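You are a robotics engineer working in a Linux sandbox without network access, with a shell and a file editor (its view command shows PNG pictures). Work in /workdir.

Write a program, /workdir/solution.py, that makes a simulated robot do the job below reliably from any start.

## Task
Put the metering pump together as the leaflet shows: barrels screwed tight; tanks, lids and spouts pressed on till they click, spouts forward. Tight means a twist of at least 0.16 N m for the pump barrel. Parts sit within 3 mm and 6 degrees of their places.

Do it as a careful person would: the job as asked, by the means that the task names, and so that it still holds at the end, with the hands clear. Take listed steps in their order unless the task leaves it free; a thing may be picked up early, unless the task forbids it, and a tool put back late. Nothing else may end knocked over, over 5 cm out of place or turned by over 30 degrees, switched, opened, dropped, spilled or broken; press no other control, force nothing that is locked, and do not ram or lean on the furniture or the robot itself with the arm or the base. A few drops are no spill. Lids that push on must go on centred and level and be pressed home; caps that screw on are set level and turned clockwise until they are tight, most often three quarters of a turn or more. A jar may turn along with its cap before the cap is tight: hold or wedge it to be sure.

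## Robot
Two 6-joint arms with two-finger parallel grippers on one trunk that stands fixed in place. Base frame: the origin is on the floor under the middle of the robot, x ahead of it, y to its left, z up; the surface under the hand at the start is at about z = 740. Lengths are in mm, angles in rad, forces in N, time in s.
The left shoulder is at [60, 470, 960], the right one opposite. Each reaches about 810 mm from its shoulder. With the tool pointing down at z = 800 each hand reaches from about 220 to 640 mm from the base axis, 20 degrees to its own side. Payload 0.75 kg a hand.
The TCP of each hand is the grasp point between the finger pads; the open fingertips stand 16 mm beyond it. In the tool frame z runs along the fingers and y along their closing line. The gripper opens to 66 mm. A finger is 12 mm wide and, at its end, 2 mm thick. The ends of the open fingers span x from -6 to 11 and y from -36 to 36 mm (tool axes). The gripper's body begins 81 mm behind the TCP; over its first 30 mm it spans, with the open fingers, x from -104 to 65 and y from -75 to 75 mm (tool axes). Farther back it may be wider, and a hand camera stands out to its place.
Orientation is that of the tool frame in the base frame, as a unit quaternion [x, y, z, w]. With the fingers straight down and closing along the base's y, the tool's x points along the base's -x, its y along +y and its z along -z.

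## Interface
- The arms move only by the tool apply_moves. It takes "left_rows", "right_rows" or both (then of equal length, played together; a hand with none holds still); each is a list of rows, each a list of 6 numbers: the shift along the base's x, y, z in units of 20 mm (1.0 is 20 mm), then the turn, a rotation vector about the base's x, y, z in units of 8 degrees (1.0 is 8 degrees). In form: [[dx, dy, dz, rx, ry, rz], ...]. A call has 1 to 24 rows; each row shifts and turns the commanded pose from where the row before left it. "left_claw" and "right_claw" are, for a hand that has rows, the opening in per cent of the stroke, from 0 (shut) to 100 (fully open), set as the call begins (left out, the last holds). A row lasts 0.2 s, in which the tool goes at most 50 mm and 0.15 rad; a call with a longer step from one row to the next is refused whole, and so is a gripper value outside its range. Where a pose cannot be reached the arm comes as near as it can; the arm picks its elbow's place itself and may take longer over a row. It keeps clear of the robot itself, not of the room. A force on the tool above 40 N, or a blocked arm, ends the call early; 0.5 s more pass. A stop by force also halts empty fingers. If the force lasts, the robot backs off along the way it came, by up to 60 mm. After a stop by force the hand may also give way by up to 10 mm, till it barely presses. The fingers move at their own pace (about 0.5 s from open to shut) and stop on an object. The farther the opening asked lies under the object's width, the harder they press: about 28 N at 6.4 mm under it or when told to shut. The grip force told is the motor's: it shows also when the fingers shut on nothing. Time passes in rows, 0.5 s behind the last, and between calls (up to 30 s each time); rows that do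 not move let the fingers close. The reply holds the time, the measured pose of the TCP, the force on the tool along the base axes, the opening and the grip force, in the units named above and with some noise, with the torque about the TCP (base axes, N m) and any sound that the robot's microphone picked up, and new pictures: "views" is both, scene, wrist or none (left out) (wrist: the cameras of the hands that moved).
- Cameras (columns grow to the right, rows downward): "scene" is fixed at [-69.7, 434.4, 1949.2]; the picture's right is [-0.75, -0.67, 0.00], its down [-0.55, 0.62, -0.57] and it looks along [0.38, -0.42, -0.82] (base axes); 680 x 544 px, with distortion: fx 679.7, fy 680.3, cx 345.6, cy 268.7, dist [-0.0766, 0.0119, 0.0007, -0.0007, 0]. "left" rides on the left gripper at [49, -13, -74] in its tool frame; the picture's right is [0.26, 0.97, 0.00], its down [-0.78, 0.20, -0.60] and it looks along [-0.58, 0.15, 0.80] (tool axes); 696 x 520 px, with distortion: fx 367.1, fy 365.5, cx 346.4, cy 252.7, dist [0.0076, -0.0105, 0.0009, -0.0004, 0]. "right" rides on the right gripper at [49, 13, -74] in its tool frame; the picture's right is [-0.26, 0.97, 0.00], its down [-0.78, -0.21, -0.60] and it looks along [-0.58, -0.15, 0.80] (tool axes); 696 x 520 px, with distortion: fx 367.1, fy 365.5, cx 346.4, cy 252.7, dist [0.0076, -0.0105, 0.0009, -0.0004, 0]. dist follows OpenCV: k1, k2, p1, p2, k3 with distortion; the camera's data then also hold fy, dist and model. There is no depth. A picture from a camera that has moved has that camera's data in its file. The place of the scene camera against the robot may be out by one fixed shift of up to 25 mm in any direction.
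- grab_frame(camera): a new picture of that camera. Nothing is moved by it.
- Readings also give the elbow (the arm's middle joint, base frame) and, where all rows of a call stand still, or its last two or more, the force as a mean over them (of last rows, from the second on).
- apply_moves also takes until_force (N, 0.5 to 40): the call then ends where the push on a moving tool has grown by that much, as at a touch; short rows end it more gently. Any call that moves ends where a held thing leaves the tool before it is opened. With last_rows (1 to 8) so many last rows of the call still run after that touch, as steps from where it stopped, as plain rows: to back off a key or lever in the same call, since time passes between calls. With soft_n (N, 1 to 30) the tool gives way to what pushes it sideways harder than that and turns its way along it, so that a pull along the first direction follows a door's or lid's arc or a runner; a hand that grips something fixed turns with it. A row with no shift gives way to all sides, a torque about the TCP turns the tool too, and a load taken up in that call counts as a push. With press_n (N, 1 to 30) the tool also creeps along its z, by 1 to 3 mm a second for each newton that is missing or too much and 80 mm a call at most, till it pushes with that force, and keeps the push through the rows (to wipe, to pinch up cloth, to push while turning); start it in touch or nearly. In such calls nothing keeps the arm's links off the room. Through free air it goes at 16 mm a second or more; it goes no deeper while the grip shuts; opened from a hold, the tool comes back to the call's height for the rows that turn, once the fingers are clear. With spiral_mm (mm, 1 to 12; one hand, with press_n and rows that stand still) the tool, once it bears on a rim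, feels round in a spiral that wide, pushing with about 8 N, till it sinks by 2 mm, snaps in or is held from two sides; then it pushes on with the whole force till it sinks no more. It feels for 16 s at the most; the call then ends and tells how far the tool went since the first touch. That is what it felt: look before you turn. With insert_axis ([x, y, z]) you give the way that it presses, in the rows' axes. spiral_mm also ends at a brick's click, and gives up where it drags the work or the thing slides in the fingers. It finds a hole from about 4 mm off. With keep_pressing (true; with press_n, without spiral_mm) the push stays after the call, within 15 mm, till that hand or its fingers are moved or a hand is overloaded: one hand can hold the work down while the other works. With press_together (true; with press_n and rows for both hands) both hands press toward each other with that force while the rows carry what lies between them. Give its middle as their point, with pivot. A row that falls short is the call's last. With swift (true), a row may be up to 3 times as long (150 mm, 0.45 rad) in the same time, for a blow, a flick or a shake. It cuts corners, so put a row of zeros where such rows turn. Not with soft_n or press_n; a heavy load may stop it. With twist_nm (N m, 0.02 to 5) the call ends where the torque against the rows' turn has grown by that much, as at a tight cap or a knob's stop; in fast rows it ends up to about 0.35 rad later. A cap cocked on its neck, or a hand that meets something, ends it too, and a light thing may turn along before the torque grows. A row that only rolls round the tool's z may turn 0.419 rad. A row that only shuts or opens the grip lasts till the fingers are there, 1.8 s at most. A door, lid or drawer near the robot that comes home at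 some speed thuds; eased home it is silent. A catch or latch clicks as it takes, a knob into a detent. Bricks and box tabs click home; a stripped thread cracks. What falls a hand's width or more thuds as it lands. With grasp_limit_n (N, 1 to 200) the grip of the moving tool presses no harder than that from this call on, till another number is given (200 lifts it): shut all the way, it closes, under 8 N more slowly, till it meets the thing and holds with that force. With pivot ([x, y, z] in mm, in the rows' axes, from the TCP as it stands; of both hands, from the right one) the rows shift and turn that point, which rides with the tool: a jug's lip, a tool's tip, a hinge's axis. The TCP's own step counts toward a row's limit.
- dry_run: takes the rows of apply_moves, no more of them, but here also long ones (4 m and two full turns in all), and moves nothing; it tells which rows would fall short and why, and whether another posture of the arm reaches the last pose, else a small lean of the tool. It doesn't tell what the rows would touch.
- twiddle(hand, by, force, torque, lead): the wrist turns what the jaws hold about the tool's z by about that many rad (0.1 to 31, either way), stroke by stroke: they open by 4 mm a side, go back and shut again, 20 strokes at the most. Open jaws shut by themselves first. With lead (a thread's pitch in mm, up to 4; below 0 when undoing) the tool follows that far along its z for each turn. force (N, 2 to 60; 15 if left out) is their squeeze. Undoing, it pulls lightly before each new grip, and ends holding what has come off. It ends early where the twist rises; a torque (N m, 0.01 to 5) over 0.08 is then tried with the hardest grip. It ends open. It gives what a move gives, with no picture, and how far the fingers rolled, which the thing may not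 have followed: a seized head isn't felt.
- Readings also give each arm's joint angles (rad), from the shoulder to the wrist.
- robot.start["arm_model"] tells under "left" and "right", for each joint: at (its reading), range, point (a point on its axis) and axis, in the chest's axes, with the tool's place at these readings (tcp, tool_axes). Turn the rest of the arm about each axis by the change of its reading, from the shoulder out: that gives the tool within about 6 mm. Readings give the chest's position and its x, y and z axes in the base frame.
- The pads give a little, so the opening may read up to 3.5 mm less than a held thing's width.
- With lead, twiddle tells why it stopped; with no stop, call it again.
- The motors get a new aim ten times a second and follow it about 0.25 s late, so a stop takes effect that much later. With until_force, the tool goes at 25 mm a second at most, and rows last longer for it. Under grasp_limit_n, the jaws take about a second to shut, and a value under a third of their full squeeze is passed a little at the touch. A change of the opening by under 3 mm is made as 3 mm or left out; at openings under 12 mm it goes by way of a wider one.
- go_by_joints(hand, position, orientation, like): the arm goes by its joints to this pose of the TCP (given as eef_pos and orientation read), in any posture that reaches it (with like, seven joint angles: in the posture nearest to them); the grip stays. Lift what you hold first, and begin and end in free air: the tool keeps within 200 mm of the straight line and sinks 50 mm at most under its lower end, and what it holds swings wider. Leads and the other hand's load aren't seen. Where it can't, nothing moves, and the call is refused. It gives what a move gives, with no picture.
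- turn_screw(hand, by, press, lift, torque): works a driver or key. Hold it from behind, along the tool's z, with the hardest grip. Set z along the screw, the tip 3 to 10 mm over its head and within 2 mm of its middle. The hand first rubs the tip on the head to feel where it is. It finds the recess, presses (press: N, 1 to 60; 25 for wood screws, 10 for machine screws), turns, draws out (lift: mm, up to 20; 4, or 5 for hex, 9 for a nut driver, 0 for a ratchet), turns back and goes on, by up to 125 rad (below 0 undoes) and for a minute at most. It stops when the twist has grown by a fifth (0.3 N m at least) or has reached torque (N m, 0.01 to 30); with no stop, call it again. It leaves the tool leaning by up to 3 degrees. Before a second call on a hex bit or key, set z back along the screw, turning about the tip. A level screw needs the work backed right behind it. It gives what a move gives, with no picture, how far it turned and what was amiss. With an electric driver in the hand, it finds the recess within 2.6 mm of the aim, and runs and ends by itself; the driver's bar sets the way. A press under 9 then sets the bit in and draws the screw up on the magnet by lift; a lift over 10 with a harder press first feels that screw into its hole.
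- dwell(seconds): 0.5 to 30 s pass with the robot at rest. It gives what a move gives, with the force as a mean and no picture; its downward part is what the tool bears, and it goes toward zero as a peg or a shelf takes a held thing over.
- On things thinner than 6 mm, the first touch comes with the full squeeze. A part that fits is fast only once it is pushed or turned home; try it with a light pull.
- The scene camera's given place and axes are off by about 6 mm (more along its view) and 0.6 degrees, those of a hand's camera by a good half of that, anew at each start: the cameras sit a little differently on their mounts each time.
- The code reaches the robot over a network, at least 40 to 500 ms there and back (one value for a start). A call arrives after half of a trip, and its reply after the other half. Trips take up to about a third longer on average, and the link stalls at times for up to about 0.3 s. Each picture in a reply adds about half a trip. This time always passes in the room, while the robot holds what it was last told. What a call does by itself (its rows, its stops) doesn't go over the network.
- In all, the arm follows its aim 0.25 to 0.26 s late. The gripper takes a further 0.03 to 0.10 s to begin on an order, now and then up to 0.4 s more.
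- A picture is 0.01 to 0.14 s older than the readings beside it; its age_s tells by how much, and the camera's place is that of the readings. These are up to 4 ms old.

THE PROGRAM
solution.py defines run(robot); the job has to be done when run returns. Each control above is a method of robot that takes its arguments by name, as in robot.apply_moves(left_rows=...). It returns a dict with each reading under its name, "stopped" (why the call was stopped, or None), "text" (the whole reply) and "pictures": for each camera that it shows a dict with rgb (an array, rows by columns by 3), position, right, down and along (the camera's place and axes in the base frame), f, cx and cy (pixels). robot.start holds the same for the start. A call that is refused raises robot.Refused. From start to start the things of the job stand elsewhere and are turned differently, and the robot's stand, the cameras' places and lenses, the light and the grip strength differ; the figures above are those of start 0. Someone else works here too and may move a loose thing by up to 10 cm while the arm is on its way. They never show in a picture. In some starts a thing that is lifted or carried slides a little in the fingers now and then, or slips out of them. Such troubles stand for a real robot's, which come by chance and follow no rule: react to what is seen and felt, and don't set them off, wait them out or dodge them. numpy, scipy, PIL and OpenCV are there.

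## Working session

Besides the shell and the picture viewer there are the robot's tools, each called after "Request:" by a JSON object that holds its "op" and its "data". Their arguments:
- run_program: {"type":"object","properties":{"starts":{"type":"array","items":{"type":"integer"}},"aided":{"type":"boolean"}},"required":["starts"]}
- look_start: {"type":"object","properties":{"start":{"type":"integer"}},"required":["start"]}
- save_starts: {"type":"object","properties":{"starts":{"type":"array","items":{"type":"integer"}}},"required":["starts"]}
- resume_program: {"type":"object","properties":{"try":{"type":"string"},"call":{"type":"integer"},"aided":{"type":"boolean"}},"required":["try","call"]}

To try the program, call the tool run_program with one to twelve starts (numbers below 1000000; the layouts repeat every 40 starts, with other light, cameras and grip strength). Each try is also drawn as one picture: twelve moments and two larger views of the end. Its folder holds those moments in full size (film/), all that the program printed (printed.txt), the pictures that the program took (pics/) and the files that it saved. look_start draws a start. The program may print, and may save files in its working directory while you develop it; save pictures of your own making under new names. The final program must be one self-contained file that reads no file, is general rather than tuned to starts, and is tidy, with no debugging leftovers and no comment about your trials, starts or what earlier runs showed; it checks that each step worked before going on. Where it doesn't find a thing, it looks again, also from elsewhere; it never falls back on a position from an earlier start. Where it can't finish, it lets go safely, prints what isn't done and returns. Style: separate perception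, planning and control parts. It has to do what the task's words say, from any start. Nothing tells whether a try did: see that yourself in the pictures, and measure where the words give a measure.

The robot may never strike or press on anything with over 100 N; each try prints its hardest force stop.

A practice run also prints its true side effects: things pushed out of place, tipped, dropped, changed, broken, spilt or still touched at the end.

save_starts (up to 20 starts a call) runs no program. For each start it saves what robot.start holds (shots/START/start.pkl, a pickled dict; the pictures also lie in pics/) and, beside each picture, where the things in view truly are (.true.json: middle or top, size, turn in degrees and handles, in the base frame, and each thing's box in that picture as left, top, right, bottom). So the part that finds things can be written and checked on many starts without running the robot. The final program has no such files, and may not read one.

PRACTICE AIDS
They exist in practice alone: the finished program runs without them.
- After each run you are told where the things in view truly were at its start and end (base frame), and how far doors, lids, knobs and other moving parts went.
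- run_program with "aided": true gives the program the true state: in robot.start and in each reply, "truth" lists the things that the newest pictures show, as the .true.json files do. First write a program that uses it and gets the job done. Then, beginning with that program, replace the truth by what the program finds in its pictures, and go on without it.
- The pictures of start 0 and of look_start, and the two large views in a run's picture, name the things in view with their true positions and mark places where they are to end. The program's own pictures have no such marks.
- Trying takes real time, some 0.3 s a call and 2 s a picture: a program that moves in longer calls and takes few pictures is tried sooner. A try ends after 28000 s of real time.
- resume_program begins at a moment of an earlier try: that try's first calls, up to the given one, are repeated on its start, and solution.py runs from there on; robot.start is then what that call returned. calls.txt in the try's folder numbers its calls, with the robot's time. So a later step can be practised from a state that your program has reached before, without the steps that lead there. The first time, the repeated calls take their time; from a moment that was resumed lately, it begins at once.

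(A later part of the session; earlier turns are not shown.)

```bash
cd /workdir; cat src/a_geometry.py src/b_shapes.py src/b2_kit.py src/c2_world.py
```

```text
import copy
import functools
import itertools
import math
from dataclasses import dataclass, replace
from operator import itemgetter

import cv2
import numpy as np
from scipy.optimize import least_squares
from scipy.spatial import ConvexHull
from scipy.spatial.transform import Rotation

# =============================================================================================
# Geometry
# =============================================================================================

X, Y, Z = np.eye(3)
DOWN = np.diag([-1.0, 1.0, -1.0])


def unit(v):
    return v / (np.linalg.norm(v, axis=-1, keepdims=True) + 1e-12)


def rot_y(angle):
    c, s = math.cos(angle), math.sin(angle)
    return np.array([[c, 0, s], [0, 1, 0], [-s, 0, c]])


def rot_z(angle):
    c, s = math.cos(angle), math.sin(angle)
    return np.array([[c, -s, 0], [s, c, 0], [0, 0, 1]])


def from_rotvec(v):
    return cv2.Rodrigues(np.array(v, float))[0]


def to_rotvec(R):
    sine = np.array([R[2, 1] - R[1, 2], R[0, 2] - R[2, 0], R[1, 0] - R[0, 1]]) / 2
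    angle = math.atan2(math.hypot(*sine), (R.trace() - 1) / 2)
    return sine / np.sinc(angle / math.pi) if angle < 3 else Rotation.from_matrix(R).as_rotvec()


def align(a, b):
    """The smallest rotation that takes direction a to direction b."""
    axis = np.cross(a, b)
    if np.linalg.norm(axis) < 1e-9:
        return np.eye(3) if a @ b > 0 else from_rotvec(unit(np.cross(a, [0.6, 0.8, 0])) * math.pi)
    return from_rotvec(unit(axis) * math.atan2(np.linalg.norm(axis), a @ b))


def wrap(angle):
    return (angle + math.pi) % (2 * math.pi) - math.pi


def pose(p=(0, 0, 0), R=None):
    T = np.eye(4)
    T[:3, 3] = p
    if R is not None:
        T[:3, :3] = R
    return T


def inverse(T):
    return pose(-T[:3, :3].T @ T[:3, 3], T[:3, :3].T)


def move(T, points):
    return np.asarray(points) @ T[:3, :3].T + T[:3, 3]


def shifted(T, shift):
    return pose(T[:3, 3] + shift, T[:3, :3])


def turned(T, R, pivot):
    return pose(pivot + R @ (T[:3, 3] - pivot), R @ T[:3, :3])


def displaced(T, step):
    """T shifted by step[:3] and turned about its own origin by step[3:], both in outer axes."""
    return pose(T[:3, 3] + step[:3], from_rotvec(step[3:]) @ T[:3, :3])


def difference(T, start):
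    """The step for which displaced(start, step) is T."""
    return np.r_[T[:3, 3] - start[:3, 3], to_rotvec(T[:3, :3] @ start[:3, :3].T)]


def tilt_of(T):
    return math.acos(min(1.0, max(-1.0, T[2, 2])))


def yaw_of(T):
    return math.atan2(T[1, 0] - T[0, 1], T[0, 0] + T[1, 1])


def ramp(x, low, high):
    return np.clip((x - low) / (high - low), 0, 1)


TRACE=[] #dev
def trace(*a): [f(*a) for f in TRACE] #dev
from a_geometry import *
# =============================================================================================
# The kit: shapes of the parts and their places on the pump base (mm)
# =============================================================================================

GREEN, BLUE, RED, BRASS, WOOD, GREY, WHITE, BLACK, UNKNOWN = range(9)


class Shape:
    """A union of cylinders (end, end, radius, material) and boxes (corner, corner, material)."""

    def __init__(self, rods=(), boxes=()):
        self.foot = np.array([r[0] for r in rods], float).reshape(-1, 3)
        span = np.array([r[1] for r in rods], float).reshape(-1, 3) - self.foot
        self.axis, self.length = unit(span), np.linalg.norm(span, axis=1)
        self.radius = np.array([r[2] for r in rods], float)
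        self.low = np.array([b[0] for b in boxes], float).reshape(-1, 3)
        self.high = np.array([b[1] for b in boxes], float).reshape(-1, 3)
        self.material = np.array([piece[-1] for piece in (*rods, *boxes)])
        self._sample_edges()
        self._sample_surface()
        ends = np.array([self.edge_points.min(0), self.edge_points.max(0)])
        self.centre, self.top = ends.mean(0), ends[1, 2]
        self.bound = np.linalg.norm(self.edge_points - self.centre, axis=1).max()

    def _sample_edges(self):
        """Points along the rims and box edges, and along the axes for the cylinders' flanks."""
        edges, flanks = [], []
        for k, (foot, axis, length, radius) in enumerate(
                zip(self.foot, self.axis, self.length, self.radius)):
            count = int(np.clip(radius * 4, 12, 72))
            angle = np.arange(count) * 2 * math.pi / count
            out = np.c_[np.cos(angle), np.sin(angle), np.zeros(count)] @ align(Z, axis).T
            gap = 2 * math.pi * radius / count
            for height in (0, length) if length > 0.5 else (length,):
                edges += [(foot + axis * height + o * radius, np.cross(axis, o) * gap, k) for o in out]
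            count = int(length / 2)
            flanks += [(foot + axis * length * (i + 0.5) / count, axis * length / count, k)
                       for i in range(count)]
        for k, (low, high) in enumerate(zip(self.low, self.high), len(self.foot)):
            for along, a, b in itertools.product(range(3), (0, 1), (0, 1)):
                count = int(np.clip((high - low)[along] / 2.5, 1, 50))
                step = np.eye(3)[along] * (high - low) / count
                start = low + np.roll([0, a, b], along) * (high - low)
                edges += [(start + step * (i + 0.5), step, k) for i in range(count)]
        self.edge_points, self.edge_steps, self.edge_pieces = map(np.array, zip(*edges))
        self.flanks = tuple(map(np.array, zip(*flanks))) if flanks else None

    def _sample_surface(self):
        """Points all over the cylinders and along the boxes' edges."""
        points = [self.edge_points[self.edge_pieces >= len(self.foot)]]
        for foot, axis, length, radius in zip(self.foot, self.axis, self.length, self.radius):
            rings = [(radius, height) for height in np.linspace(0, length, int(length / 6) + 2)]
            rings += itertools.product(np.arange(radius - 6, 0, -6), (0, length))
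            for size, height in rings:
                angle = np.linspace(0, 2 * math.pi, int(size) + 5, endpoint=False)
                ring = np.c_[np.cos(angle), np.sin(angle), 0 * angle] * size
                points.append(foot + axis * height + ring @ align(Z, axis).T)
        points = np.vstack(points)
        self.surface = points[self.distance(points) > -0.5]

    def edges(self, eye):
        """Points that may lie on an outline seen from the eye, their tangents and their pieces."""
        if self.flanks is None:
            return self.edge_points, self.edge_steps, self.edge_pieces
        centre, step, piece = self.flanks
        axis, radius = self.axis[piece], self.radius[piece, None]
        out = eye - centre
        out -= axis * (out * axis).sum(1, keepdims=True)
        ratio = np.minimum(radius / (np.linalg.norm(out, axis=1, keepdims=True) + 1e-9), 1)
        middle = centre + unit(out) * radius * ratio
        side = np.cross(axis, unit(out)) * radius * np.sqrt(1 - ratio ** 2)
        return (np.vstack([self.edge_points, middle + side, middle - side]),
                np.vstack([self.edge_steps, step, step]), np.r_[self.edge_pieces, piece, piece])

    def cast(self, eye, rays):
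        """How far each unit ray goes to the shape (inf if it misses), and the piece that it hits."""
        start = eye - self.foot
        start_along = (start * self.axis).sum(1)
        ray_along = rays @ self.axis.T + 1e-12
        a = np.maximum(1 - ray_along ** 2, 1e-12)
        b = rays @ start.T - ray_along * start_along
        c = (start ** 2).sum(1) - start_along ** 2 - self.radius ** 2
        root = np.sqrt(np.maximum(b * b - a * c, 0))
        caps = -start_along / ray_along, (self.length - start_along) / ray_along
        slabs = [(corner - eye) / (rays[:, None] + 1e-12) for corner in (self.low, self.high)]
        enter = np.hstack([np.maximum((-b - root) / a, np.minimum(*caps)), np.minimum(*slabs).max(2)])
        leave = np.hstack([np.minimum((-b + root) / a, np.maximum(*caps)), np.maximum(*slabs).min(2)])
        enter[(enter >= leave) | (enter < 0)] = np.inf
        return enter.min(1), enter.argmin(1)

    def distance(self, points):
        """Signed distance of each point from the shape."""
        start = points[:, None] - self.foot
        along = (start * self.axis).sum(2)
        rods = np.stack([np.sqrt(np.maximum((start ** 2).sum(2) - along ** 2, 0)) - self.radius,
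                         np.abs(along - self.length / 2) - self.length / 2], 2)
        boxes = np.maximum(self.low - points[:, None], points[:, None] - self.high)
        return np.hstack([np.linalg.norm(np.maximum(d, 0), axis=2) + np.minimum(d.max(2), 0)
                          for d in (rods, boxes)]).min(1)


def stack(sections, at=(0, 0)):
    """Upright cylinders (bottom, top, radius, material) on one axis."""
    return [((*at, bottom), (*at, top), radius, material) for bottom, top, radius, material in sections]


from b_shapes import *

PLATE_TOP, TABLE_TOP = 30.0, -10.0
SIDES = {BLUE: 1, RED: -1}
BOSS, SPIGOT, NIPPLE = np.array([-18.0, 45.0]), np.array([52.0, 45.0]), np.array([-68.0, 20.5])


def base_shape():
    rods = []
    for colour, boss_mark, boss, spigot_mark, spigot in ((BLUE, 21.3, 11.8, 30.8, 11.55), (RED, 19.3, 9.95, 24.75, 9.8)):
        side = [1, SIDES[colour]]
        rods += stack([(30, 30.1, boss_mark, colour), (30, 39.5, boss, BRASS)], BOSS * side)
        rods += stack([(30, 30.1, spigot_mark, colour), (30, 40.7, spigot, BRASS)], SPIGOT * side)
        rods += stack([(30, 40, 3.9, BRASS)], NIPPLE * side)
    return Shape(rods, [((-83.6, -83.4, 6.6), (86.3, 83.4, 30), GREY), ((-95, -100, 0), (95, 100, 6.6), BLACK)])


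BASE = base_shape()
BOARD = Shape(boxes=[((-135, -440, TABLE_TOP), (205, 440, 0), GREEN)])
TABLE = Shape(boxes=[((-400, -900, TABLE_TOP - 30), (600, 900, TABLE_TOP), GREY)])
LEAFLET = Shape(boxes=[((0, -210, 0), (2, 210, 282), WHITE)])
LEAFLET_ROOM = Shape(boxes=[((0, -450, 0), (2, 450, 282), UNKNOWN)])     # stands in till it is found
LEAFLET_LEAN = math.radians(20)
HEADROOM = 95.0     # no loose part stands higher


@dataclass(eq=False)
class Kind:
    """A kind of thing. Its frame has the origin in the middle of its foot and z along its axis."""
    name: str
    family: str
    colour: int             # by which it is looked for
    shape: Shape
    grips: tuple = ()       # (height on the axis, width there, depth beyond the TCP)
    seat: float = 0.0       # height of its foot over the foot of what it goes on
    entry: float = 0.0      # how far over its seat it meets the rim of its socket
    catch: float = 0.0      # how far over its seat the thread or the catch stops it
    ups: tuple = (Z, X, -Z)     # its directions that can point up when it rests
    round: bool = True
    play: float = 14.0      # how much wider than it the fingers open at least

    def resting(self, up, step=15):
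        """Its poses at rest on level ground at the origin, with a direction up, for each turn that differs."""
        R = align(up, Z)
        middle = R @ self.shape.centre * [1, 1, 0] if up[2] == 0 else 0 * Z
        level = pose(-middle - Z * (self.shape.surface @ R[2]).min(), R)
        angles = [0] if self.round and up[2] else np.radians(np.arange(0, 360, step))
        return [pose(R=rot_z(angle)) @ level for angle in angles]


def barrel(name, colour, radius, bore):
    shape = Shape(stack([(0, 11, radius + 2.1, colour), (11, 57.5, radius, colour), (57.5, 57.6, bore, BLACK)]))
    return Kind(name, "barrel", colour, shape, [(44, 2 * radius, 3), (32, 2 * radius, 6)], PLATE_TOP, 9.5, 4.7)


def tank(name, colour, radius):
    shape = Shape(stack([(0, 13.6, radius, colour), (13.6, 94.2, radius, WHITE), (94.2, 94.3, radius - 3.1, UNKNOWN)]))
    return Kind(name, "tank", colour, shape, [(72, 2 * radius, 3), (56, 2 * radius, 6)], PLATE_TOP, 10.7, 1)


def lid(name, colour, radius):
    shape = Shape(stack([(0, 6.5, radius - 5.5, colour), (6.5, 16.5, radius, colour), (16.5, 19, radius - 1.8, colour)]))
    return Kind(name, "lid", colour, shape, [(13, 2 * radius, 9)], 89, 6, 3)


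def piston(name, colour, radius):
    shape = Shape(stack([(0, 0.8, radius - 1, colour), (0.8, 3.7, radius, colour), (3.7, 5.8, radius, BLACK),
                         (5.8, 14.8, radius, colour), (14.8, 16.9, radius, BLACK), (16.9, 20.5, radius, colour),
                         (20.5, 21.5, radius - 1, colour), (21.5, 60, 3.9, GREY), (60, 73.5, 5.9, colour),
                         (73.5, 90, 2.93, GREY), (90, 91, 1.93, GREY)]))
    return Kind(name, "piston", colour, shape, [(67, 12, 6)], 10.6, 47.4, ups=(Z, X))


def strainer():
    shape = Shape(stack([(0, 13, 5.8, BRASS), (13, 29.4, 5.8, GREY), (29.4, 32.6, 5.8, BRASS)]))
    return Kind("strainer", "strainer", BRASS, shape, [(27, 12, 8), (24, 12, 12), (22, 12, 15.5)], PLATE_TOP, 10.7)


def yoke():
    holes = [rod for side in (1, -1) for rod in stack([(14.6, 14.7, 3.66, BLACK)], (0, 44.6 * side))]
    shape = Shape(stack([(14.6, 26, 7, BLACK), (26, 36.8, 16.6, BLACK), (36.8, 39.5, 15, BLACK)]) + holes,
                  [((-10.7, -57.4, 0), (10.7, 57.4, 14.3), GREEN), ((-10.7, -57.4, 14.3), (10.7, 57.4, 14.6), GREY)])
    return Kind("yoke", "yoke", BLACK, shape, [(31, 34, 7)], 74, 17, round=False)


def spout():
    tube = [(-out, 0, height) for out, height in
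            ((0, 23.7), (0, 55), (3.1, 62.3), (10.5, 65.4), (41.4, 65.4), (46, 63.5), (47.9, 58.9), (47.9, 49.7))]
    shape = Shape(stack([(0, 23.7, 9.85, BLACK)]) + [(a, b, 3, GREY) for a, b in zip(tube, tube[1:])])
    return Kind("spout", "spout", BLACK, shape, [(16, 20, 8.5), (15, 20, 12)], PLATE_TOP, 10, 1.5, (Z, Y, -Y), False, 9)


STRAINER, YOKE, SPOUT = strainer(), yoke(), spout()
THREAD_PITCH = 1.5
CLICKING = ("tank", "lid", "spout")
RACK = Kind("rack", "rack", WOOD, Shape(boxes=[((-22.3, -115, 0), (22.3, 115, 12), WOOD)]), ups=(Z,), round=False)
PEG = Kind("peg", "peg", WOOD, Shape(stack([(0, 12, 3.9, WOOD)])), ups=(Z,))
LEAFLET_STEPS = [
    [barrel("blue barrel", BLUE, 16.25, 9.95), barrel("red barrel", RED, 14.25, 7.45)],
    [STRAINER, STRAINER],
    [tank("resin tank", BLUE, 28), tank("hardener tank", RED, 22)],
    [lid("blue lid", BLUE, 28.8), lid("red lid", RED, 22.8)],
    [piston("blue piston", BLUE, 9), piston("red piston", RED, 6.45)],
    [YOKE],
    [SPOUT, SPOUT]]
from c_vision import *
# =============================================================================================
# What is known of the table
# =============================================================================================


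@dataclass(eq=False)
class Part:
    kind: Kind
    pose: np.ndarray = None     # None while it is in a hand or has not been found
    side: int = None            # where on the pump it has been mounted: 1 left, -1 right, 0 middle
    last: np.ndarray = None     # where it was when it went missing

    @property
    def body(self):
        return self.kind.shape, self.pose

    @property
    def centre(self):
        return move(self.pose, self.kind.shape.centre)

    @property
    def mounted(self):
        return self.side is not None

    @property
    def found_again(self):
        """Whether it went missing and then turned up in the same place."""
        return self.last is not None and np.linalg.norm(self.centre - self.last) < 6

    def lose(self):
        self.last, self.pose, self.side = self.centre, None, None


class World:
    """Poses are in the frame that the pump base had when it was first seen."""

    def __init__(self):
        self.base, self.base_astray = pose(), False
        self.leaflet = (LEAFLET_ROOM, pose([205, 0, TABLE_TOP], rot_y(LEAFLET_LEAN)))
        self.parts = [Part(kind) for step in LEAFLET_STEPS for kind in step]
        self.holders = []       # the rack and the pegs

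    def bodies(self, *without):
        placed = [part.body for part in self.parts + self.holders if part.pose is not None and part not in without]
        return [(BASE, self.base), (BOARD, pose()), (TABLE, pose()), self.leaflet] + placed

    def move_base(self, T):
        for part in self.parts:
            if part.mounted:
                part.pose = T @ inverse(self.base) @ part.pose
        self.base = T

    def loosen(self, point):
        """A catch has let go near a point, so the spouts there have to be put on anew."""
        for part in self.parts:
            if part.kind is SPOUT and part.mounted and np.linalg.norm(part.centre - point) < 110:
                part.side = None

    def supports(self, kind, side):
        """The mounted parts that a part goes on; none for one that goes on the base."""
        below = {"lid": "tank", "piston": "barrel", "yoke": "piston"}.get(kind.family)
        return [part for part in self.parts if part.mounted and part.kind.family == below and side in (0, part.side)]

    def seat(self, kind, side):
        """The pose in which a part is home."""
        supports = self.supports(kind, side)
        if not supports:
            socket = {"barrel": BOSS, "spout": NIPPLE}.get(kind.family, SPIGOT)
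            return self.base @ pose([*socket * [1, side], kind.seat])
        mouths = [move(part.pose, Z * (kind.seat + kind.entry)) for part in supports]
        across = (mouths[0] - mouths[1]) * supports[0].side if len(mouths) > 1 else self.base[:3, 1]
        return pose(np.mean(mouths, 0) - Z * kind.entry, rot_z(math.atan2(-across[0], across[1])))

    def open_steps(self):
        """The parts that are still missing on the pump, step by step of the leaflet, as (kind, side)."""
        done = [(part.kind, part.side) for part in self.parts]
        steps = [[task for task in zip(step, (1, -1) if len(step) > 1 else (0,)) if task not in done]
                 for step in LEAFLET_STEPS]
        return [step for step in steps if step]
```

```bash
cd /workdir; cat src/f_space.py src/e_kinematics.py
```

```text
from e_kinematics import *
# =============================================================================================
# Planning: clearance and paths
# =============================================================================================


def box_corners(low, high):
    return np.array(list(itertools.product(*zip(low, high))), float)


class Hulls:
    """Convex pieces of the hand's half with y above 0; the other half is their mirror image."""

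    def __init__(self, pieces):
        planes = [np.unique(ConvexHull(corners).equations.round(4), axis=0) for corners in pieces]
        self.corners, self.planes = np.vstack(pieces), np.vstack(planes)
        self.starts = np.cumsum([0] + [len(p) for p in planes[:-1]])

    def distance(self, points):
        beyond = self.planes[:, :3] @ points.T + self.planes[:, 3:]
        return np.maximum.reduceat(beyond, self.starts).min(initial=np.inf)


FINGERS = Hulls([*FINGER, np.array([(-34, 7, -62), (27, 9, -55), (27, 26, -55), (-28, 26, -62),
                                    *box_corners((-24, 10, -81), (22, 30, -80))])])
PALM = Hulls([box_corners((-23, -75, -104), (23, 75, -78)),
              box_corners((-30, -28, -215), (28, 28, -100)),
              np.vstack([box_corners((44, -25, -94), (66, 25, -72)), box_corners((20, -8, -108), (24, 8, -92))]),
              np.vstack([box_corners((-104, -24, -135), (-60, 24, -86)), box_corners((-26, -18, -152), (-22, 18, -122))])])
FOREARM_RADIUS, WRIST_RADIUS = 38.0, 50.0
DECK_EDGE = np.array([120.0, -130.0])       # x and z of the front edge of the robot's deck, from a shoulder


def hand_distances(points, opening):
    """How far points in tool axes are from the fingers and from the rest of the hand."""
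    points = points[(np.abs(points - [-20, 0, -100]) < [130, 115, 155]).all(1)]
    points[:, 1] = np.abs(points[:, 1])
    return FINGERS.distance(points - Y * opening / 2), PALM.distance(points)


def deck_gap(q):
    """How far the wrist and the hand are from the deck that the arms stand on."""
    joints, _, tool = arm_chain(q)
    beyond = np.vstack([joints[-1], tool[:3, 3], move(tool, PALM.corners)])[:, ::2] - DECK_EDGE
    gaps = np.linalg.norm(np.maximum(beyond, 0), axis=1) + np.minimum(beyond.max(1), 0)
    return min(gaps[0] - WRIST_RADIUS, gaps.min())


class Space:
    """The things that a hand has to keep clear of."""

    FAR = 35.0

    def __init__(self, bodies):
        self.points = np.vstack([move(T, shape.surface) for shape, T in bodies])
        boxes = [(inverse(T), low, high) for shape, T in bodies for low, high in zip(shape.low, shape.high)]
        self.frames, self.low, self.high = (np.reshape([box[k] for box in boxes], size)
                                            for k, size in enumerate(((-1, 4, 4), (-1, 3), (-1, 3))))

    def _box_distance(self, points):
        local = self.frames[:, :3, :3] @ points.T + self.frames[:, :3, 3:]
        return np.maximum(self.low[..., None] - local, local - self.high[..., None]).max(1).min(initial=np.inf)

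    def hand_clearances(self, tool, opening):
        """Clearance of the fingers and of the rest of the hand."""
        distances = hand_distances(move(inverse(tool), self.points), opening)
        corners = FINGERS.corners + Y * opening / 2
        corners = np.vstack([corners, corners * [1, -1, 1]]), PALM.corners
        return [min(d, self._box_distance(move(tool, c)), self.FAR) for d, c in zip(distances, corners)]

    def part_clearance(self, shape, T):
        local = move(inverse(T), self.points)
        local = local[((local - shape.centre) ** 2).sum(1) < (shape.bound + self.FAR) ** 2]
        return min(shape.distance(local).min(initial=self.FAR), self._box_distance(move(T, shape.surface[::2])))

    def forearm_clearance(self, elbow, wrist):
        span, out = elbow - wrist, self.points - wrist
        along = np.clip(out @ span / (span @ span), 0, 1)
        return min(np.linalg.norm(out - along[:, None] * span, axis=1).min(),
                   self._box_distance(wrist[None])) - FOREARM_RADIUS

    def clearance(self, kinematics, q, opening, load=None, floor=-np.inf):
        """Clearance of the arm in a posture, also over a floor; load is a held shape and its pose in tool axes."""
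        tool = kinematics.tool(q)
        outermost = [PALM.corners, [(0, side * opening / 2, 16) for side in (1, -1)]]
        gaps = [*self.hand_clearances(tool, opening), self.forearm_clearance(*kinematics.links(q)[1:]), deck_gap(q) + 15]
        if load:
            outermost.append(move(load[1], load[0].surface[::4]))
            gaps.append(self.part_clearance(load[0], tool @ load[1]))
        return min(*gaps, move(tool, np.vstack(outermost))[:, 2].min() - floor)

    def lift(self, shape, T, least):
        """How far straight up a shape has to go to be clear."""
        return next((up for up in np.arange(least, 70, 4) if self.part_clearance(shape, shifted(T, Z * up)) > 8), least)


def line(kinematics, start, end, step=8.0):
    """Postures along the straight way between two tool poses; None if it leaves the arm's reach."""
    change = difference(end, start)
    count = int(max(np.linalg.norm(change[:3]), 200 * np.linalg.norm(change[3:])) / step) + 1
    path = kinematics.solve(np.array([displaced(start, change * (k + 1) / count) for k in range(count)]))
    return path if in_range(path, 0).all() and np.abs(np.diff(path, axis=0)).max(initial=0) < 0.5 else None


def sweep(start, end, step=35.0):
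    """Postures between two postures, about a step (mm) apart at the hand."""
    count = int(np.linalg.norm((end - start) * [600, 600, 450, 220, 220, 200]) / step) + 1
    return np.linspace(start, end, count + 1)[1:]


def route(kinematics, space, start, end, opening, load=None):
    """Postures to sweep through for a clear way from start to end, over all loose parts if it can be; or None."""

    def gap(q, floor=-np.inf):
        return space.clearance(kinematics, q, opening, load, floor)

    def clear(first, last, margin, floor=-np.inf):
        return all(gap(q, floor) > margin for q in sweep(first, last, 15.0)[:-1])

    def exits(q):
        """Ways out of a posture, up or back, with what they cost."""
        tool, margin, found = kinematics.tool(q), min(gap(q) - 3, 12), [(0, q)]
        inward = unit((kinematics.shoulder - tool)[:3, 3] * [1, 1, 0])
        for way, extra in ((Z, 0), (-tool[:3, 2], 20), (unit(Z + inward / 2), 30), (unit(Z + inward), 40), (inward, 80)):
            last = q
            for distance in (40, 80, 120, 160, 210):
                via = kinematics.solve(shifted(tool, way * distance))
                if not (in_range(via) and clear(last, via, margin) and gap(via) > margin):
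                    break
                found.append((distance + extra, via))
                last = via
        return found

    if min(gap(start, HEADROOM), gap(end, HEADROOM)) > 20 and clear(start, end, 20, HEADROOM):
        return [end]
    ends = exits(start), exits(end)
    for margin, floor in ((20, HEADROOM), (20, -np.inf), (11, -np.inf)):
        pairs = itertools.product(*([way for way in ways if gap(way[1], floor) > margin] for ways in ends))
        for (out, first), (back, last) in sorted(pairs, key=lambda pair: pair[0][0] + pair[1][0])[:150]:
            if clear(first, last, margin, floor):
                return [first] * (out > 0) + [last] + [end] * (back > 0)
    return None


def hand_attitudes(azimuths, pitches):
    """Tool axes that lean from straight down by each pitch toward each azimuth."""
    return np.array([rot_z(azimuth) @ rot_y(-pitch) @ DOWN for azimuth in azimuths for pitch in pitches])


def straightness(q):
    """0 for a well bent elbow and wrist, and 1 for each of them that is straight."""
    return ramp(q[..., 2], 0.85, 0.4) ** 2 + ramp(q[..., 4], 0.7, 0.2) ** 2


def posture_cost(q):
    """Low for postures in the middle of the ranges, with the wrist little twisted."""
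    return np.where(in_range(q), 0.5 * q[..., 3] ** 2 + 0.12 * q[..., 5] ** 2 + 3 * straightness(q), np.inf)


def viewpoint(kinematics, space, target, distance, opening, load=None, turn=0.0, pitch=0.0):
    """A clear posture from which the camera sees a target beside the fingers; or None.

    The hand is as nearly as it can be turned and pitched as asked against the arm's plane.
    """
    out = target - kinematics.shoulder[:3, 3]
    turns, pitches = np.radians(np.arange(-120, 121, 15)), np.radians(np.arange(-30, 61, 7.5))
    tools = np.tile(pose(), (len(turns) * len(pitches), 1, 1))
    tools[:, :3, :3] = hand_attitudes(math.atan2(out[1], out[0]) + turns, pitches)
    spot = move(kinematics.mount, unit(np.array([0, -0.33, 1])) * distance)
    tools[:, :3, 3] = target - tools[:, :3, :3] @ spot
    postures = kinematics.solve(tools)
    cost = 0.3 * posture_cost(postures) + (2 * (turns[:, None] - turn) ** 2 + 6 * (pitches - pitch) ** 2).ravel()
    for k in np.argsort(cost)[:np.isfinite(cost).sum()]:
        if space.clearance(kinematics, postures[k], opening, load, HEADROOM) > 24:
            return postures[k]
    return None
from d2_tracking import *
# =============================================================================================
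# Kinematics and its calibration
# =============================================================================================

UPPER_ARM, FOREARM, HAND, ELBOW_KINK = 305.8, 300.0, 199.7, 0.196
LOWEST = np.array([-2.98, -1.71, 0.42, -2.98, 0.18, -2.98])      # joint ranges, clear of singular postures
HIGHEST = np.array([2.98, 1.23, 2.85, 2.98, 2.13, 2.98])
RESERVE = np.array([0.08, 0.015, 0.1, 0.08, 0.08, 0.08])         # what plans leave of them for corrections
JOINT_SIGNS = {"left": np.array([-1, 1, 1, -1, 1, -1]), "right": np.ones(6)}


def arm_chain(q):
    """The joints' points and axes and the tool's pose, from the shoulder."""
    R = rot_z(q[0])
    axes = [Z, R[:, 1], R[:, 1]]
    elbow = R @ rot_y(q[1] + ELBOW_KINK)[:, 2] * UPPER_ARM
    R = R @ rot_y(q[1] + q[2])
    wrist = elbow + R[:, 2] * FOREARM
    R = R @ rot_z(q[3])
    axes += [R[:, 2], R[:, 1]]
    R = R @ rot_y(q[4]) @ rot_z(q[5])
    return np.array([0 * Z, 0 * Z, elbow, wrist, wrist, wrist]), np.array([*axes, R[:, 2]]), \
        pose(wrist + R[:, 2] * HAND, R)


def jacobian(q):
    points, axes, tool = arm_chain(q)
    return np.vstack([np.cross(axes, tool[:3, 3] - points).T, axes.T])


def weight_torques(q):
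    """What the arm's own weight puts on each joint (N mm)."""
    points, axes, tool = arm_chain(q)
    torques = np.zeros(6)
    for joints, weight, centre in ((2, 7.85, points[2] * 2 / 3), (3, 7.36, 0.4 * points[2] + 0.6 * points[3]),
                                   (6, 7.36, move(tool, [-5, 0, -120]))):
        torques[:joints] -= weight * np.cross(axes, centre - points)[:joints, 2]
    return torques


def arm_joints(tools):
    """Joint angles for one or many tool poses from the shoulder; nan where out of reach."""
    wrist = tools[..., :3, 3] - tools[..., :3, 2] * HAND
    azimuth, radius = np.arctan2(wrist[..., 1], wrist[..., 0]), np.hypot(wrist[..., 0], wrist[..., 1])
    cosine = ((wrist ** 2).sum(-1) - UPPER_ARM ** 2 - FOREARM ** 2) / (2 * UPPER_ARM * FOREARM)
    bend = np.arccos(np.where(cosine < 1, cosine, np.nan))
    lean = np.arctan2(radius, wrist[..., 2]) - np.arctan2(FOREARM * np.sin(bend), UPPER_ARM + FOREARM * cosine)
    ca, sa, cs, ss = np.cos(azimuth), np.sin(azimuth), np.cos(lean + bend), np.sin(lean + bend)
    forearm = np.stack([np.stack(axis, -1) for axis in
                        ((ca * cs, sa * cs, -ss), (-sa, ca, 0 * ca), (ca * ss, sa * ss, cs))], -2)
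    M = forearm @ tools[..., :3, :3]
    return np.stack([azimuth, lean - ELBOW_KINK, bend + ELBOW_KINK, np.arctan2(M[..., 1, 2], M[..., 0, 2]),
                     np.arccos(np.clip(M[..., 2, 2], -1, 1)), np.arctan2(M[..., 2, 1], -M[..., 2, 0])], -1)


def in_range(q, reserve=RESERVE):
    return ((q > LOWEST + reserve) & (q < HIGHEST - reserve)).all(-1)


class Kinematics:
    """Where an arm's tool and camera truly are for its joint readings, learnt from views of the base.

    The world is the pump base's frame, with its origin on the board under the base's middle.
    """

    DOUBT = np.r_[0.01, 0.01, 0.01, 0.05, 0.05, 0.05,      # joint offsets
                  40, 40, 10, 0.01, 0.01, 0.1,             # the shoulder's pose
                  0.7, 0.4, 0.7, 0.006, 0.006, 0.004]      # the camera's mount

    def __init__(self, shoulder, mount):
        self.given, self.errors, self.sightings = (shoulder, mount), np.zeros(18), []
        self.offsets, self.shoulder, self.mount = self._model(self.errors)

    def _model(self, errors):
        return errors[:6], displaced(self.given[0], errors[6:12]), displaced(pose(), errors[12:]) @ self.given[1]

    def tool(self, q):
        return self.shoulder @ arm_chain(q + self.offsets)[2]

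    def camera(self, q):
        return self.tool(q) @ self.mount

    def links(self, q):
        """The places of the shoulder, the elbow and the wrist."""
        return move(self.shoulder, arm_chain(q + self.offsets)[0][1:4])

    def solve(self, tools):
        return arm_joints(inverse(self.shoulder) @ tools) - self.offsets

    def learn(self, q, base_from_camera, information):
        noise = 4 * np.linalg.inv(information) + np.linalg.inv(spread(0.2, 0.05))
        self.sightings.append((q, base_from_camera, np.linalg.cholesky(np.linalg.inv(noise)).T))
        self.errors = self.DOUBT * least_squares(self._misfit, self.errors / self.DOUBT, loss="soft_l1",
                                                 f_scale=2.5, max_nfev=8).x
        self.offsets, self.shoulder, self.mount = self._model(self.errors)

    def _misfit(self, scaled):
        offsets, shoulder, mount = self._model(scaled * self.DOUBT)
        return np.concatenate([scaled] + [
            weight @ difference(shoulder @ arm_chain(q + offsets)[2] @ mount @ base, pose())
            for q, base, weight in self.sightings])
```

```bash
cd /workdir; cat src/f2_plan.py
```

```text
from f_space import *
# =============================================================================================
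# Planning: grasps and transfers
# =============================================================================================

FULL_OPENING, PAD_MIDDLE = 66.0, 2.5
LEAST_SWING = math.radians(45)      # of a stroke that screws a barrel in
TURNS = np.array([pose(R=rot_z(angle)) for angle in np.radians(np.arange(0, 360, 15))])


@dataclass(eq=False)
class Grasp:
    tool: np.ndarray        # in the part's frame
    pads: np.ndarray        # where they press, in tool axes
    width: float
    opening: float          # of the fingers on their way to and from the part
    back: np.ndarray        # how the open hand draws back to be clear of the part, in tool axes
    cost: float

    def standoff(self, tool):
        return tool @ pose(self.back)


@dataclass(eq=False)
class Station:
    """Where a part can be taken or left, in any of some poses that are as good as one another."""
    poses: np.ndarray
    lift: float             # how far straight up the part has to go from there
    swing: float = 0.0      # how far clockwise the hand has to be able to turn it there
    cost: float = 0.0
    side: int = None        # of the pump, if this is a seat

    def stages(self, part_poses, grasp_tools):
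        """The tool's poses while it holds the part here."""
        tools = part_poses @ grasp_tools
        turns = np.linspace(0, -self.swing, 4)[1:] if self.swing else []
        return [tools, pose(Z * self.lift) @ tools] + [part_poses @ pose(R=rot_z(a)) @ grasp_tools for a in turns]


def same_poses(kind, T):
    """The poses that cannot be told from one."""
    return T @ (TURNS if kind.round else TURNS[::12] if kind is YOKE else TURNS[:1])


def seat_station(world, part, side):
    kind, seat = part.kind, world.seat(part.kind, side)
    lift = Space(world.bodies(part)).lift(kind.shape, seat, kind.entry + 9)
    return Station(same_poses(kind, seat), lift, LEAST_SWING * (kind.family == "barrel"), side=side)


def rest_stations(world, part, upright):
    """Where a part can be left for a while on the free board, also lying if it is not upright."""
    kind, space = part.kind, Space(world.bodies(part))
    step, attitudes = (48, kind.resting(Z, 30)) if kind is SPOUT else (32, kind.resting(Z, 20)[:9])
    spots = [(x, y, attitudes) for x in range(-117, 180, step) for y in range(-288, 289, step)]
    if not upright:
        spots += [(x, y, kind.resting(kind.ups[1], 30)) for x in range(-70, 150, 70) for y in range(-315, 316, 70)]
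    poses = (shifted(attitude, [x, y, 0]) for x, y, attitudes in spots for attitude in attitudes)
    return [Station(same_poses(kind, T), 20, cost=2 + (tilt_of(T) > 1 or kind.family == "piston")) for T in poses
            if (np.abs(move(T, kind.shape.surface)[:, :2] - [35, 0]) < [160, 430]).all()
            and space.part_clearance(kind.shape, shifted(T, Z * 19)) > 13.5]


def way_back(points, least, directions):
    """An opening, and a shift in one of some directions, that free the hand from a part's points; or None."""
    for opening, direction in itertools.product(np.minimum(least + np.array([0, 3, 8, 16]), FULL_OPENING), directions):
        for distance in range(0, 130, 10):
            gap = min(hand_distances(points - direction * distance, opening))
            if gap > 18:
                return opening, direction * distance
            if gap < 3.5:
                break
    return None


def sight_cost(kind, azimuth, pitch):
    """The camera sees a held part best from below, and a spout's turn when its outlet is near but not in front."""
    cost = pitch ** 2 + 1.5 * min(max(-pitch, 0), 0.6)
    if kind is SPOUT:
        cost += 3 * math.sin(azimuth) ** 2 + 3 * (math.cos(azimuth) > 0.7 and -0.1 < pitch < 0.55)
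    return cost


@functools.cache
def grasps_of(kind):
    """Ways to take a part, with the fingers closing across its axis, also if it is turned a little otherwise."""
    azimuths = [0] if kind.round else [-11, -6, 6, 11, *range(0, 360, 15)]
    pitches = [*range(-170, 181, 10), 35, 45, 55] if kind.round else [-45, -30, -15, 0, 15, 25, 35, 42, 50, 60, 75, 90, 110]
    surface = kind.shape.surface
    blurred = surface if kind.round else np.vstack([surface @ rot_z(-0.06), surface @ rot_z(0.06)])
    grasps = []
    for rank, (height, width, depth) in enumerate(kind.grips):
        pads = np.array([PAD_MIDDLE, 0, depth])
        for azimuth, pitch in itertools.product(np.radians(azimuths), np.radians(pitches)):
            attitude = hand_attitudes([azimuth], [pitch])[0]
            tool = pose(Z * height - attitude @ pads, attitude)
            fingers, palm = hand_distances(move(inverse(tool), blurred), width)
            directions = [unit(-attitude[:, 2] * [1, 0, 1]) @ attitude] * (math.cos(azimuth) > 0.9) + [-Z]
            if fingers > -0.8 and palm > 6 and (way := way_back(move(inverse(tool), surface), width + kind.play, directions)):
                grasps.append(Grasp(tool, pads, width, *way, 0.5 * rank + sight_cost(kind, azimuth, pitch)))
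    return grasps


def reach_costs(kinematics, station, grasps):
    """For each grasp and each pose of the station, how awkward it is to reach (inf if it cannot be)."""
    stages = station.stages(station.poses[None], np.array([grasp.tool for grasp in grasps])[:, None])
    stages.append(stages[0] @ np.array([pose(grasp.back) for grasp in grasps])[:, None])
    postures = kinematics.solve(np.array(stages))
    lowest = (stages[0][..., 2, :3] @ PALM.corners.T).min(-1) + stages[0][..., 2, 3]
    steady = (np.abs(postures - postures[0]) < 1.2 + station.swing).all((0, 3))
    return np.where(steady & (lowest > TABLE_TOP), posture_cost(postures).max(0), np.inf)


def crowding_cost(kinematics, space, stages):
    """How tight it is for the hand in some poses, each with an opening (inf if it would touch)."""
    cost = 0.0
    for tool, opening in stages:
        q, (fingers, palm) = kinematics.solve(tool), space.hand_clearances(tool, opening)
        palm = min(palm, deck_gap(q) + 4)
        if fingers < 2 or palm < 7 or space.forearm_clearance(*kinematics.links(q)[1:]) < 10:
            return np.inf
        cost = max(cost, ramp(-fingers, -8, 0) + 2 * ramp(-palm, -20, -5))
    return cost


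@dataclass
class Visit:
    """An arm with a grasp at a station."""
    arm: object
    grasp: Grasp
    station: Station
    pose: np.ndarray        # of the part

    @property
    def tool(self):
        return self.pose @ self.grasp.tool

    @property
    def stages(self):
        """The poses that the hand goes through here, with its widest opening in each."""
        tool, lifted, *swung = self.station.stages(self.pose, self.grasp.tool)
        return [(T, self.grasp.opening) for T in (tool, self.grasp.standoff(tool), *swung)] + [(lifted, self.grasp.width)]

    @property
    def failures(self):
        """How often a step went wrong with this hand in nearly the same pose."""
        return sum(np.linalg.norm(difference(self.tool, tool) / [25, 25, 25, 0.3, 0.3, 0.3]) < 1 for tool in self.arm.failed)

    def clearance(self, space):
        kinematics = self.arm.kinematics
        return min(space.clearance(kinematics, kinematics.solve(tool), opening) for tool, opening in self.stages)


@dataclass
class Way:
    visits: list            # taking and leaving, in turn
    cost: float


class Transfer:
    """Finds how to bring a part to a goal, setting it down on the way where one grasp will not do."""

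    def __init__(self, arms, kind, space, held=None):
        self.space, self.kind, self.held = space, kind, held
        self.grasps = {arm: grasps_of(kind) + ([held[1]] if held and held[0] is arm else []) for arm in arms}
        self.holds = [(arm, grasp) for arm in arms for grasp in self.grasps[arm]]
        self.grasp_costs = np.array([grasp.cost for _, grasp in self.holds])
        self.stations, self.costs, self.best, self.checked = [], [], np.zeros((0, len(self.holds))), set()

    def plan(self, start, goal, find_rests):
        """The part's best way, or None. The longer it searches, the more a better way has to gain."""
        self._add([start, goal])
        if self.held:
            self.best[0] = [0 if hold == self.held else np.inf for hold in self.holds]
        best = Way([], np.inf)
        for stops in range(3):
            if best.cost < 4.5 * stops:
                break
            if stops == 1:
                self._add(find_rests())
            gain = 0.0
            while (chain := self._cheapest_chain(stops, best.cost - gain)):
                cost, links = chain
                cost += sum(self._confirm(*link) for link in links[bool(self.held):])
                if cost < best.cost:
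                    best = Way([self._visit(*link) for link in links], cost)
                gain += 0.004
        return best if best.visits else None

    def _add(self, stations):
        costs = [np.vstack([reach_costs(arm.kinematics, station, grasps) for arm, grasps in self.grasps.items()])
                 for station in stations]
        self.stations += stations
        self.costs += costs
        self.best = np.vstack([self.best] + [cost.min(1) for cost in costs])

    def _cheapest_chain(self, stops, limit):
        """Its cost as far as it is known, and pairs of indices (station, hold) for each taking and leaving."""
        rests = self.best[2:]
        if stops and not len(rests):
            return None
        to_go, levels = self.best[1] + self.grasp_costs, []
        for _ in range(stops):
            leave = rests + to_go
            arrive = rests + (leave.min(1) + [station.cost for station in self.stations[2:]])[:, None]
            levels.insert(0, (arrive, leave))
            to_go = arrive.min(0) + self.grasp_costs
        hold = (self.best[0] + to_go).argmin()
        cost, links = self.best[0][hold] + to_go[hold], [(0, hold)]
        for arrive, leave in levels:
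            rest = arrive[:, hold].argmin()
            links += [(rest + 2, hold), (rest + 2, hold := leave[rest].argmin())]
        return (cost, links + [(1, hold)]) if cost < limit else None

    def _visit(self, station, hold):
        return Visit(*self.holds[hold], self.stations[station], self.stations[station].poses[self.costs[station][hold].argmin()])

    def _confirm(self, station, hold):
        """Adds crowding and failures to the cheapest ways to make a visit; gives how much its cost has risen."""
        costs, before = self.costs[station][hold], self.best[station, hold]
        while (key := (station, hold, costs.argmin())) not in self.checked and np.isfinite(costs.min()):
            self.checked.add(key)
            visit = self._visit(station, hold)
            costs[key[2]] += 0.7 * visit.failures ** 2 + crowding_cost(visit.arm.kinematics, self.space, visit.stages)
        self.best[station, hold] = costs.min()
        return costs.min() - before if np.isfinite(before) else np.inf


def plan_way(arms, world, part, goal, held=None, ignoring=(), direct=False):
    """The best way to a goal for a part that stands somewhere or is held by (arm, grasp); or None."""
    kind, space = part.kind, Space(world.bodies(part, *ignoring))
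    now = held[0].tool @ inverse(held[1].tool) if held else part.pose
    start = Station(same_poses(kind, now), space.lift(kind.shape, now, 25))
    return Transfer(arms, kind, space, held).plan(
        start, goal, lambda: [] if direct else rest_stations(world, part, tilt_of(now) < 0.7))


def plan_rest(arms, world, part, near, held=None, suits=lambda station: True):
    """The best way to one of the suitable rests that are nearest to a point; or None."""
    now = held[0].tool @ inverse(held[1].tool) if held else part.pose
    stations = sorted(rest_stations(world, part, tilt_of(now) < 0.7), key=lambda s: np.linalg.norm(s.poses[0, :3, 3] - near))
    ways = (plan_way(arms, world, part, station, held, direct=True) for station in stations if suits(station))
    return min(itertools.islice(filter(None, ways), 20), key=lambda way: way.cost, default=None)


def plan_room(arms, world, part, goal):
    """The loose part that is most in another's way, and a way for it to a rest where it is not; or None."""
    loose = [other for other in world.parts if other is not part and other.pose is not None and not other.mounted
             and other.kind.family != "piston"]
    wanted = plan_way(arms, world, part, goal, ignoring=loose)
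    if not wanted or not loose:
        return None

    def room(shape, T):
        space = Space([(shape, T)])
        return min(min(visit.clearance(space), space.part_clearance(part.kind.shape, visit.pose)) for visit in wanted.visits)

    blocker = min(loose, key=lambda other: room(*other.body))
    way = plan_rest(arms, world, blocker, blocker.centre, suits=lambda s: room(blocker.kind.shape, s.poses[0]) > 30)
    return way and (blocker, way)


def socket_viewpoint(kinematics, view, hover, opening, load, supports, bodies, mouth):
    """A tool pose above or beside a hovering one, from which most of a socket shows past the held part."""
    space, best = Space(bodies), (-np.inf, shifted(hover, 16 * Z))
    out = unit(-hover[:3, 0] * [1, 1, 0])
    for up, ahead, aside in itertools.product((16, 45), (0, -25, 25, -50, 50), (0, -45, 45)):
        shift = ahead * out + aside * np.cross(Z, out)
        tools = [shifted(hover, up * Z + share * shift) for share in (0, 0.5, 1)]
        postures = kinematics.solve(np.array(tools))
        if in_range(postures).all() and min(space.clearance(kinematics, q, opening, load) for q in postures) > 16:
            others = bodies + [(load[0], tools[-1] @ load[1])]
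            shows = outline_near(view, tools[-1] @ kinematics.mount, supports, others, mouth)
            best = max(best, (shows * (1 - (up + np.linalg.norm(shift)) / 170), tools[-1]), key=itemgetter(0))
    return best[1]
```

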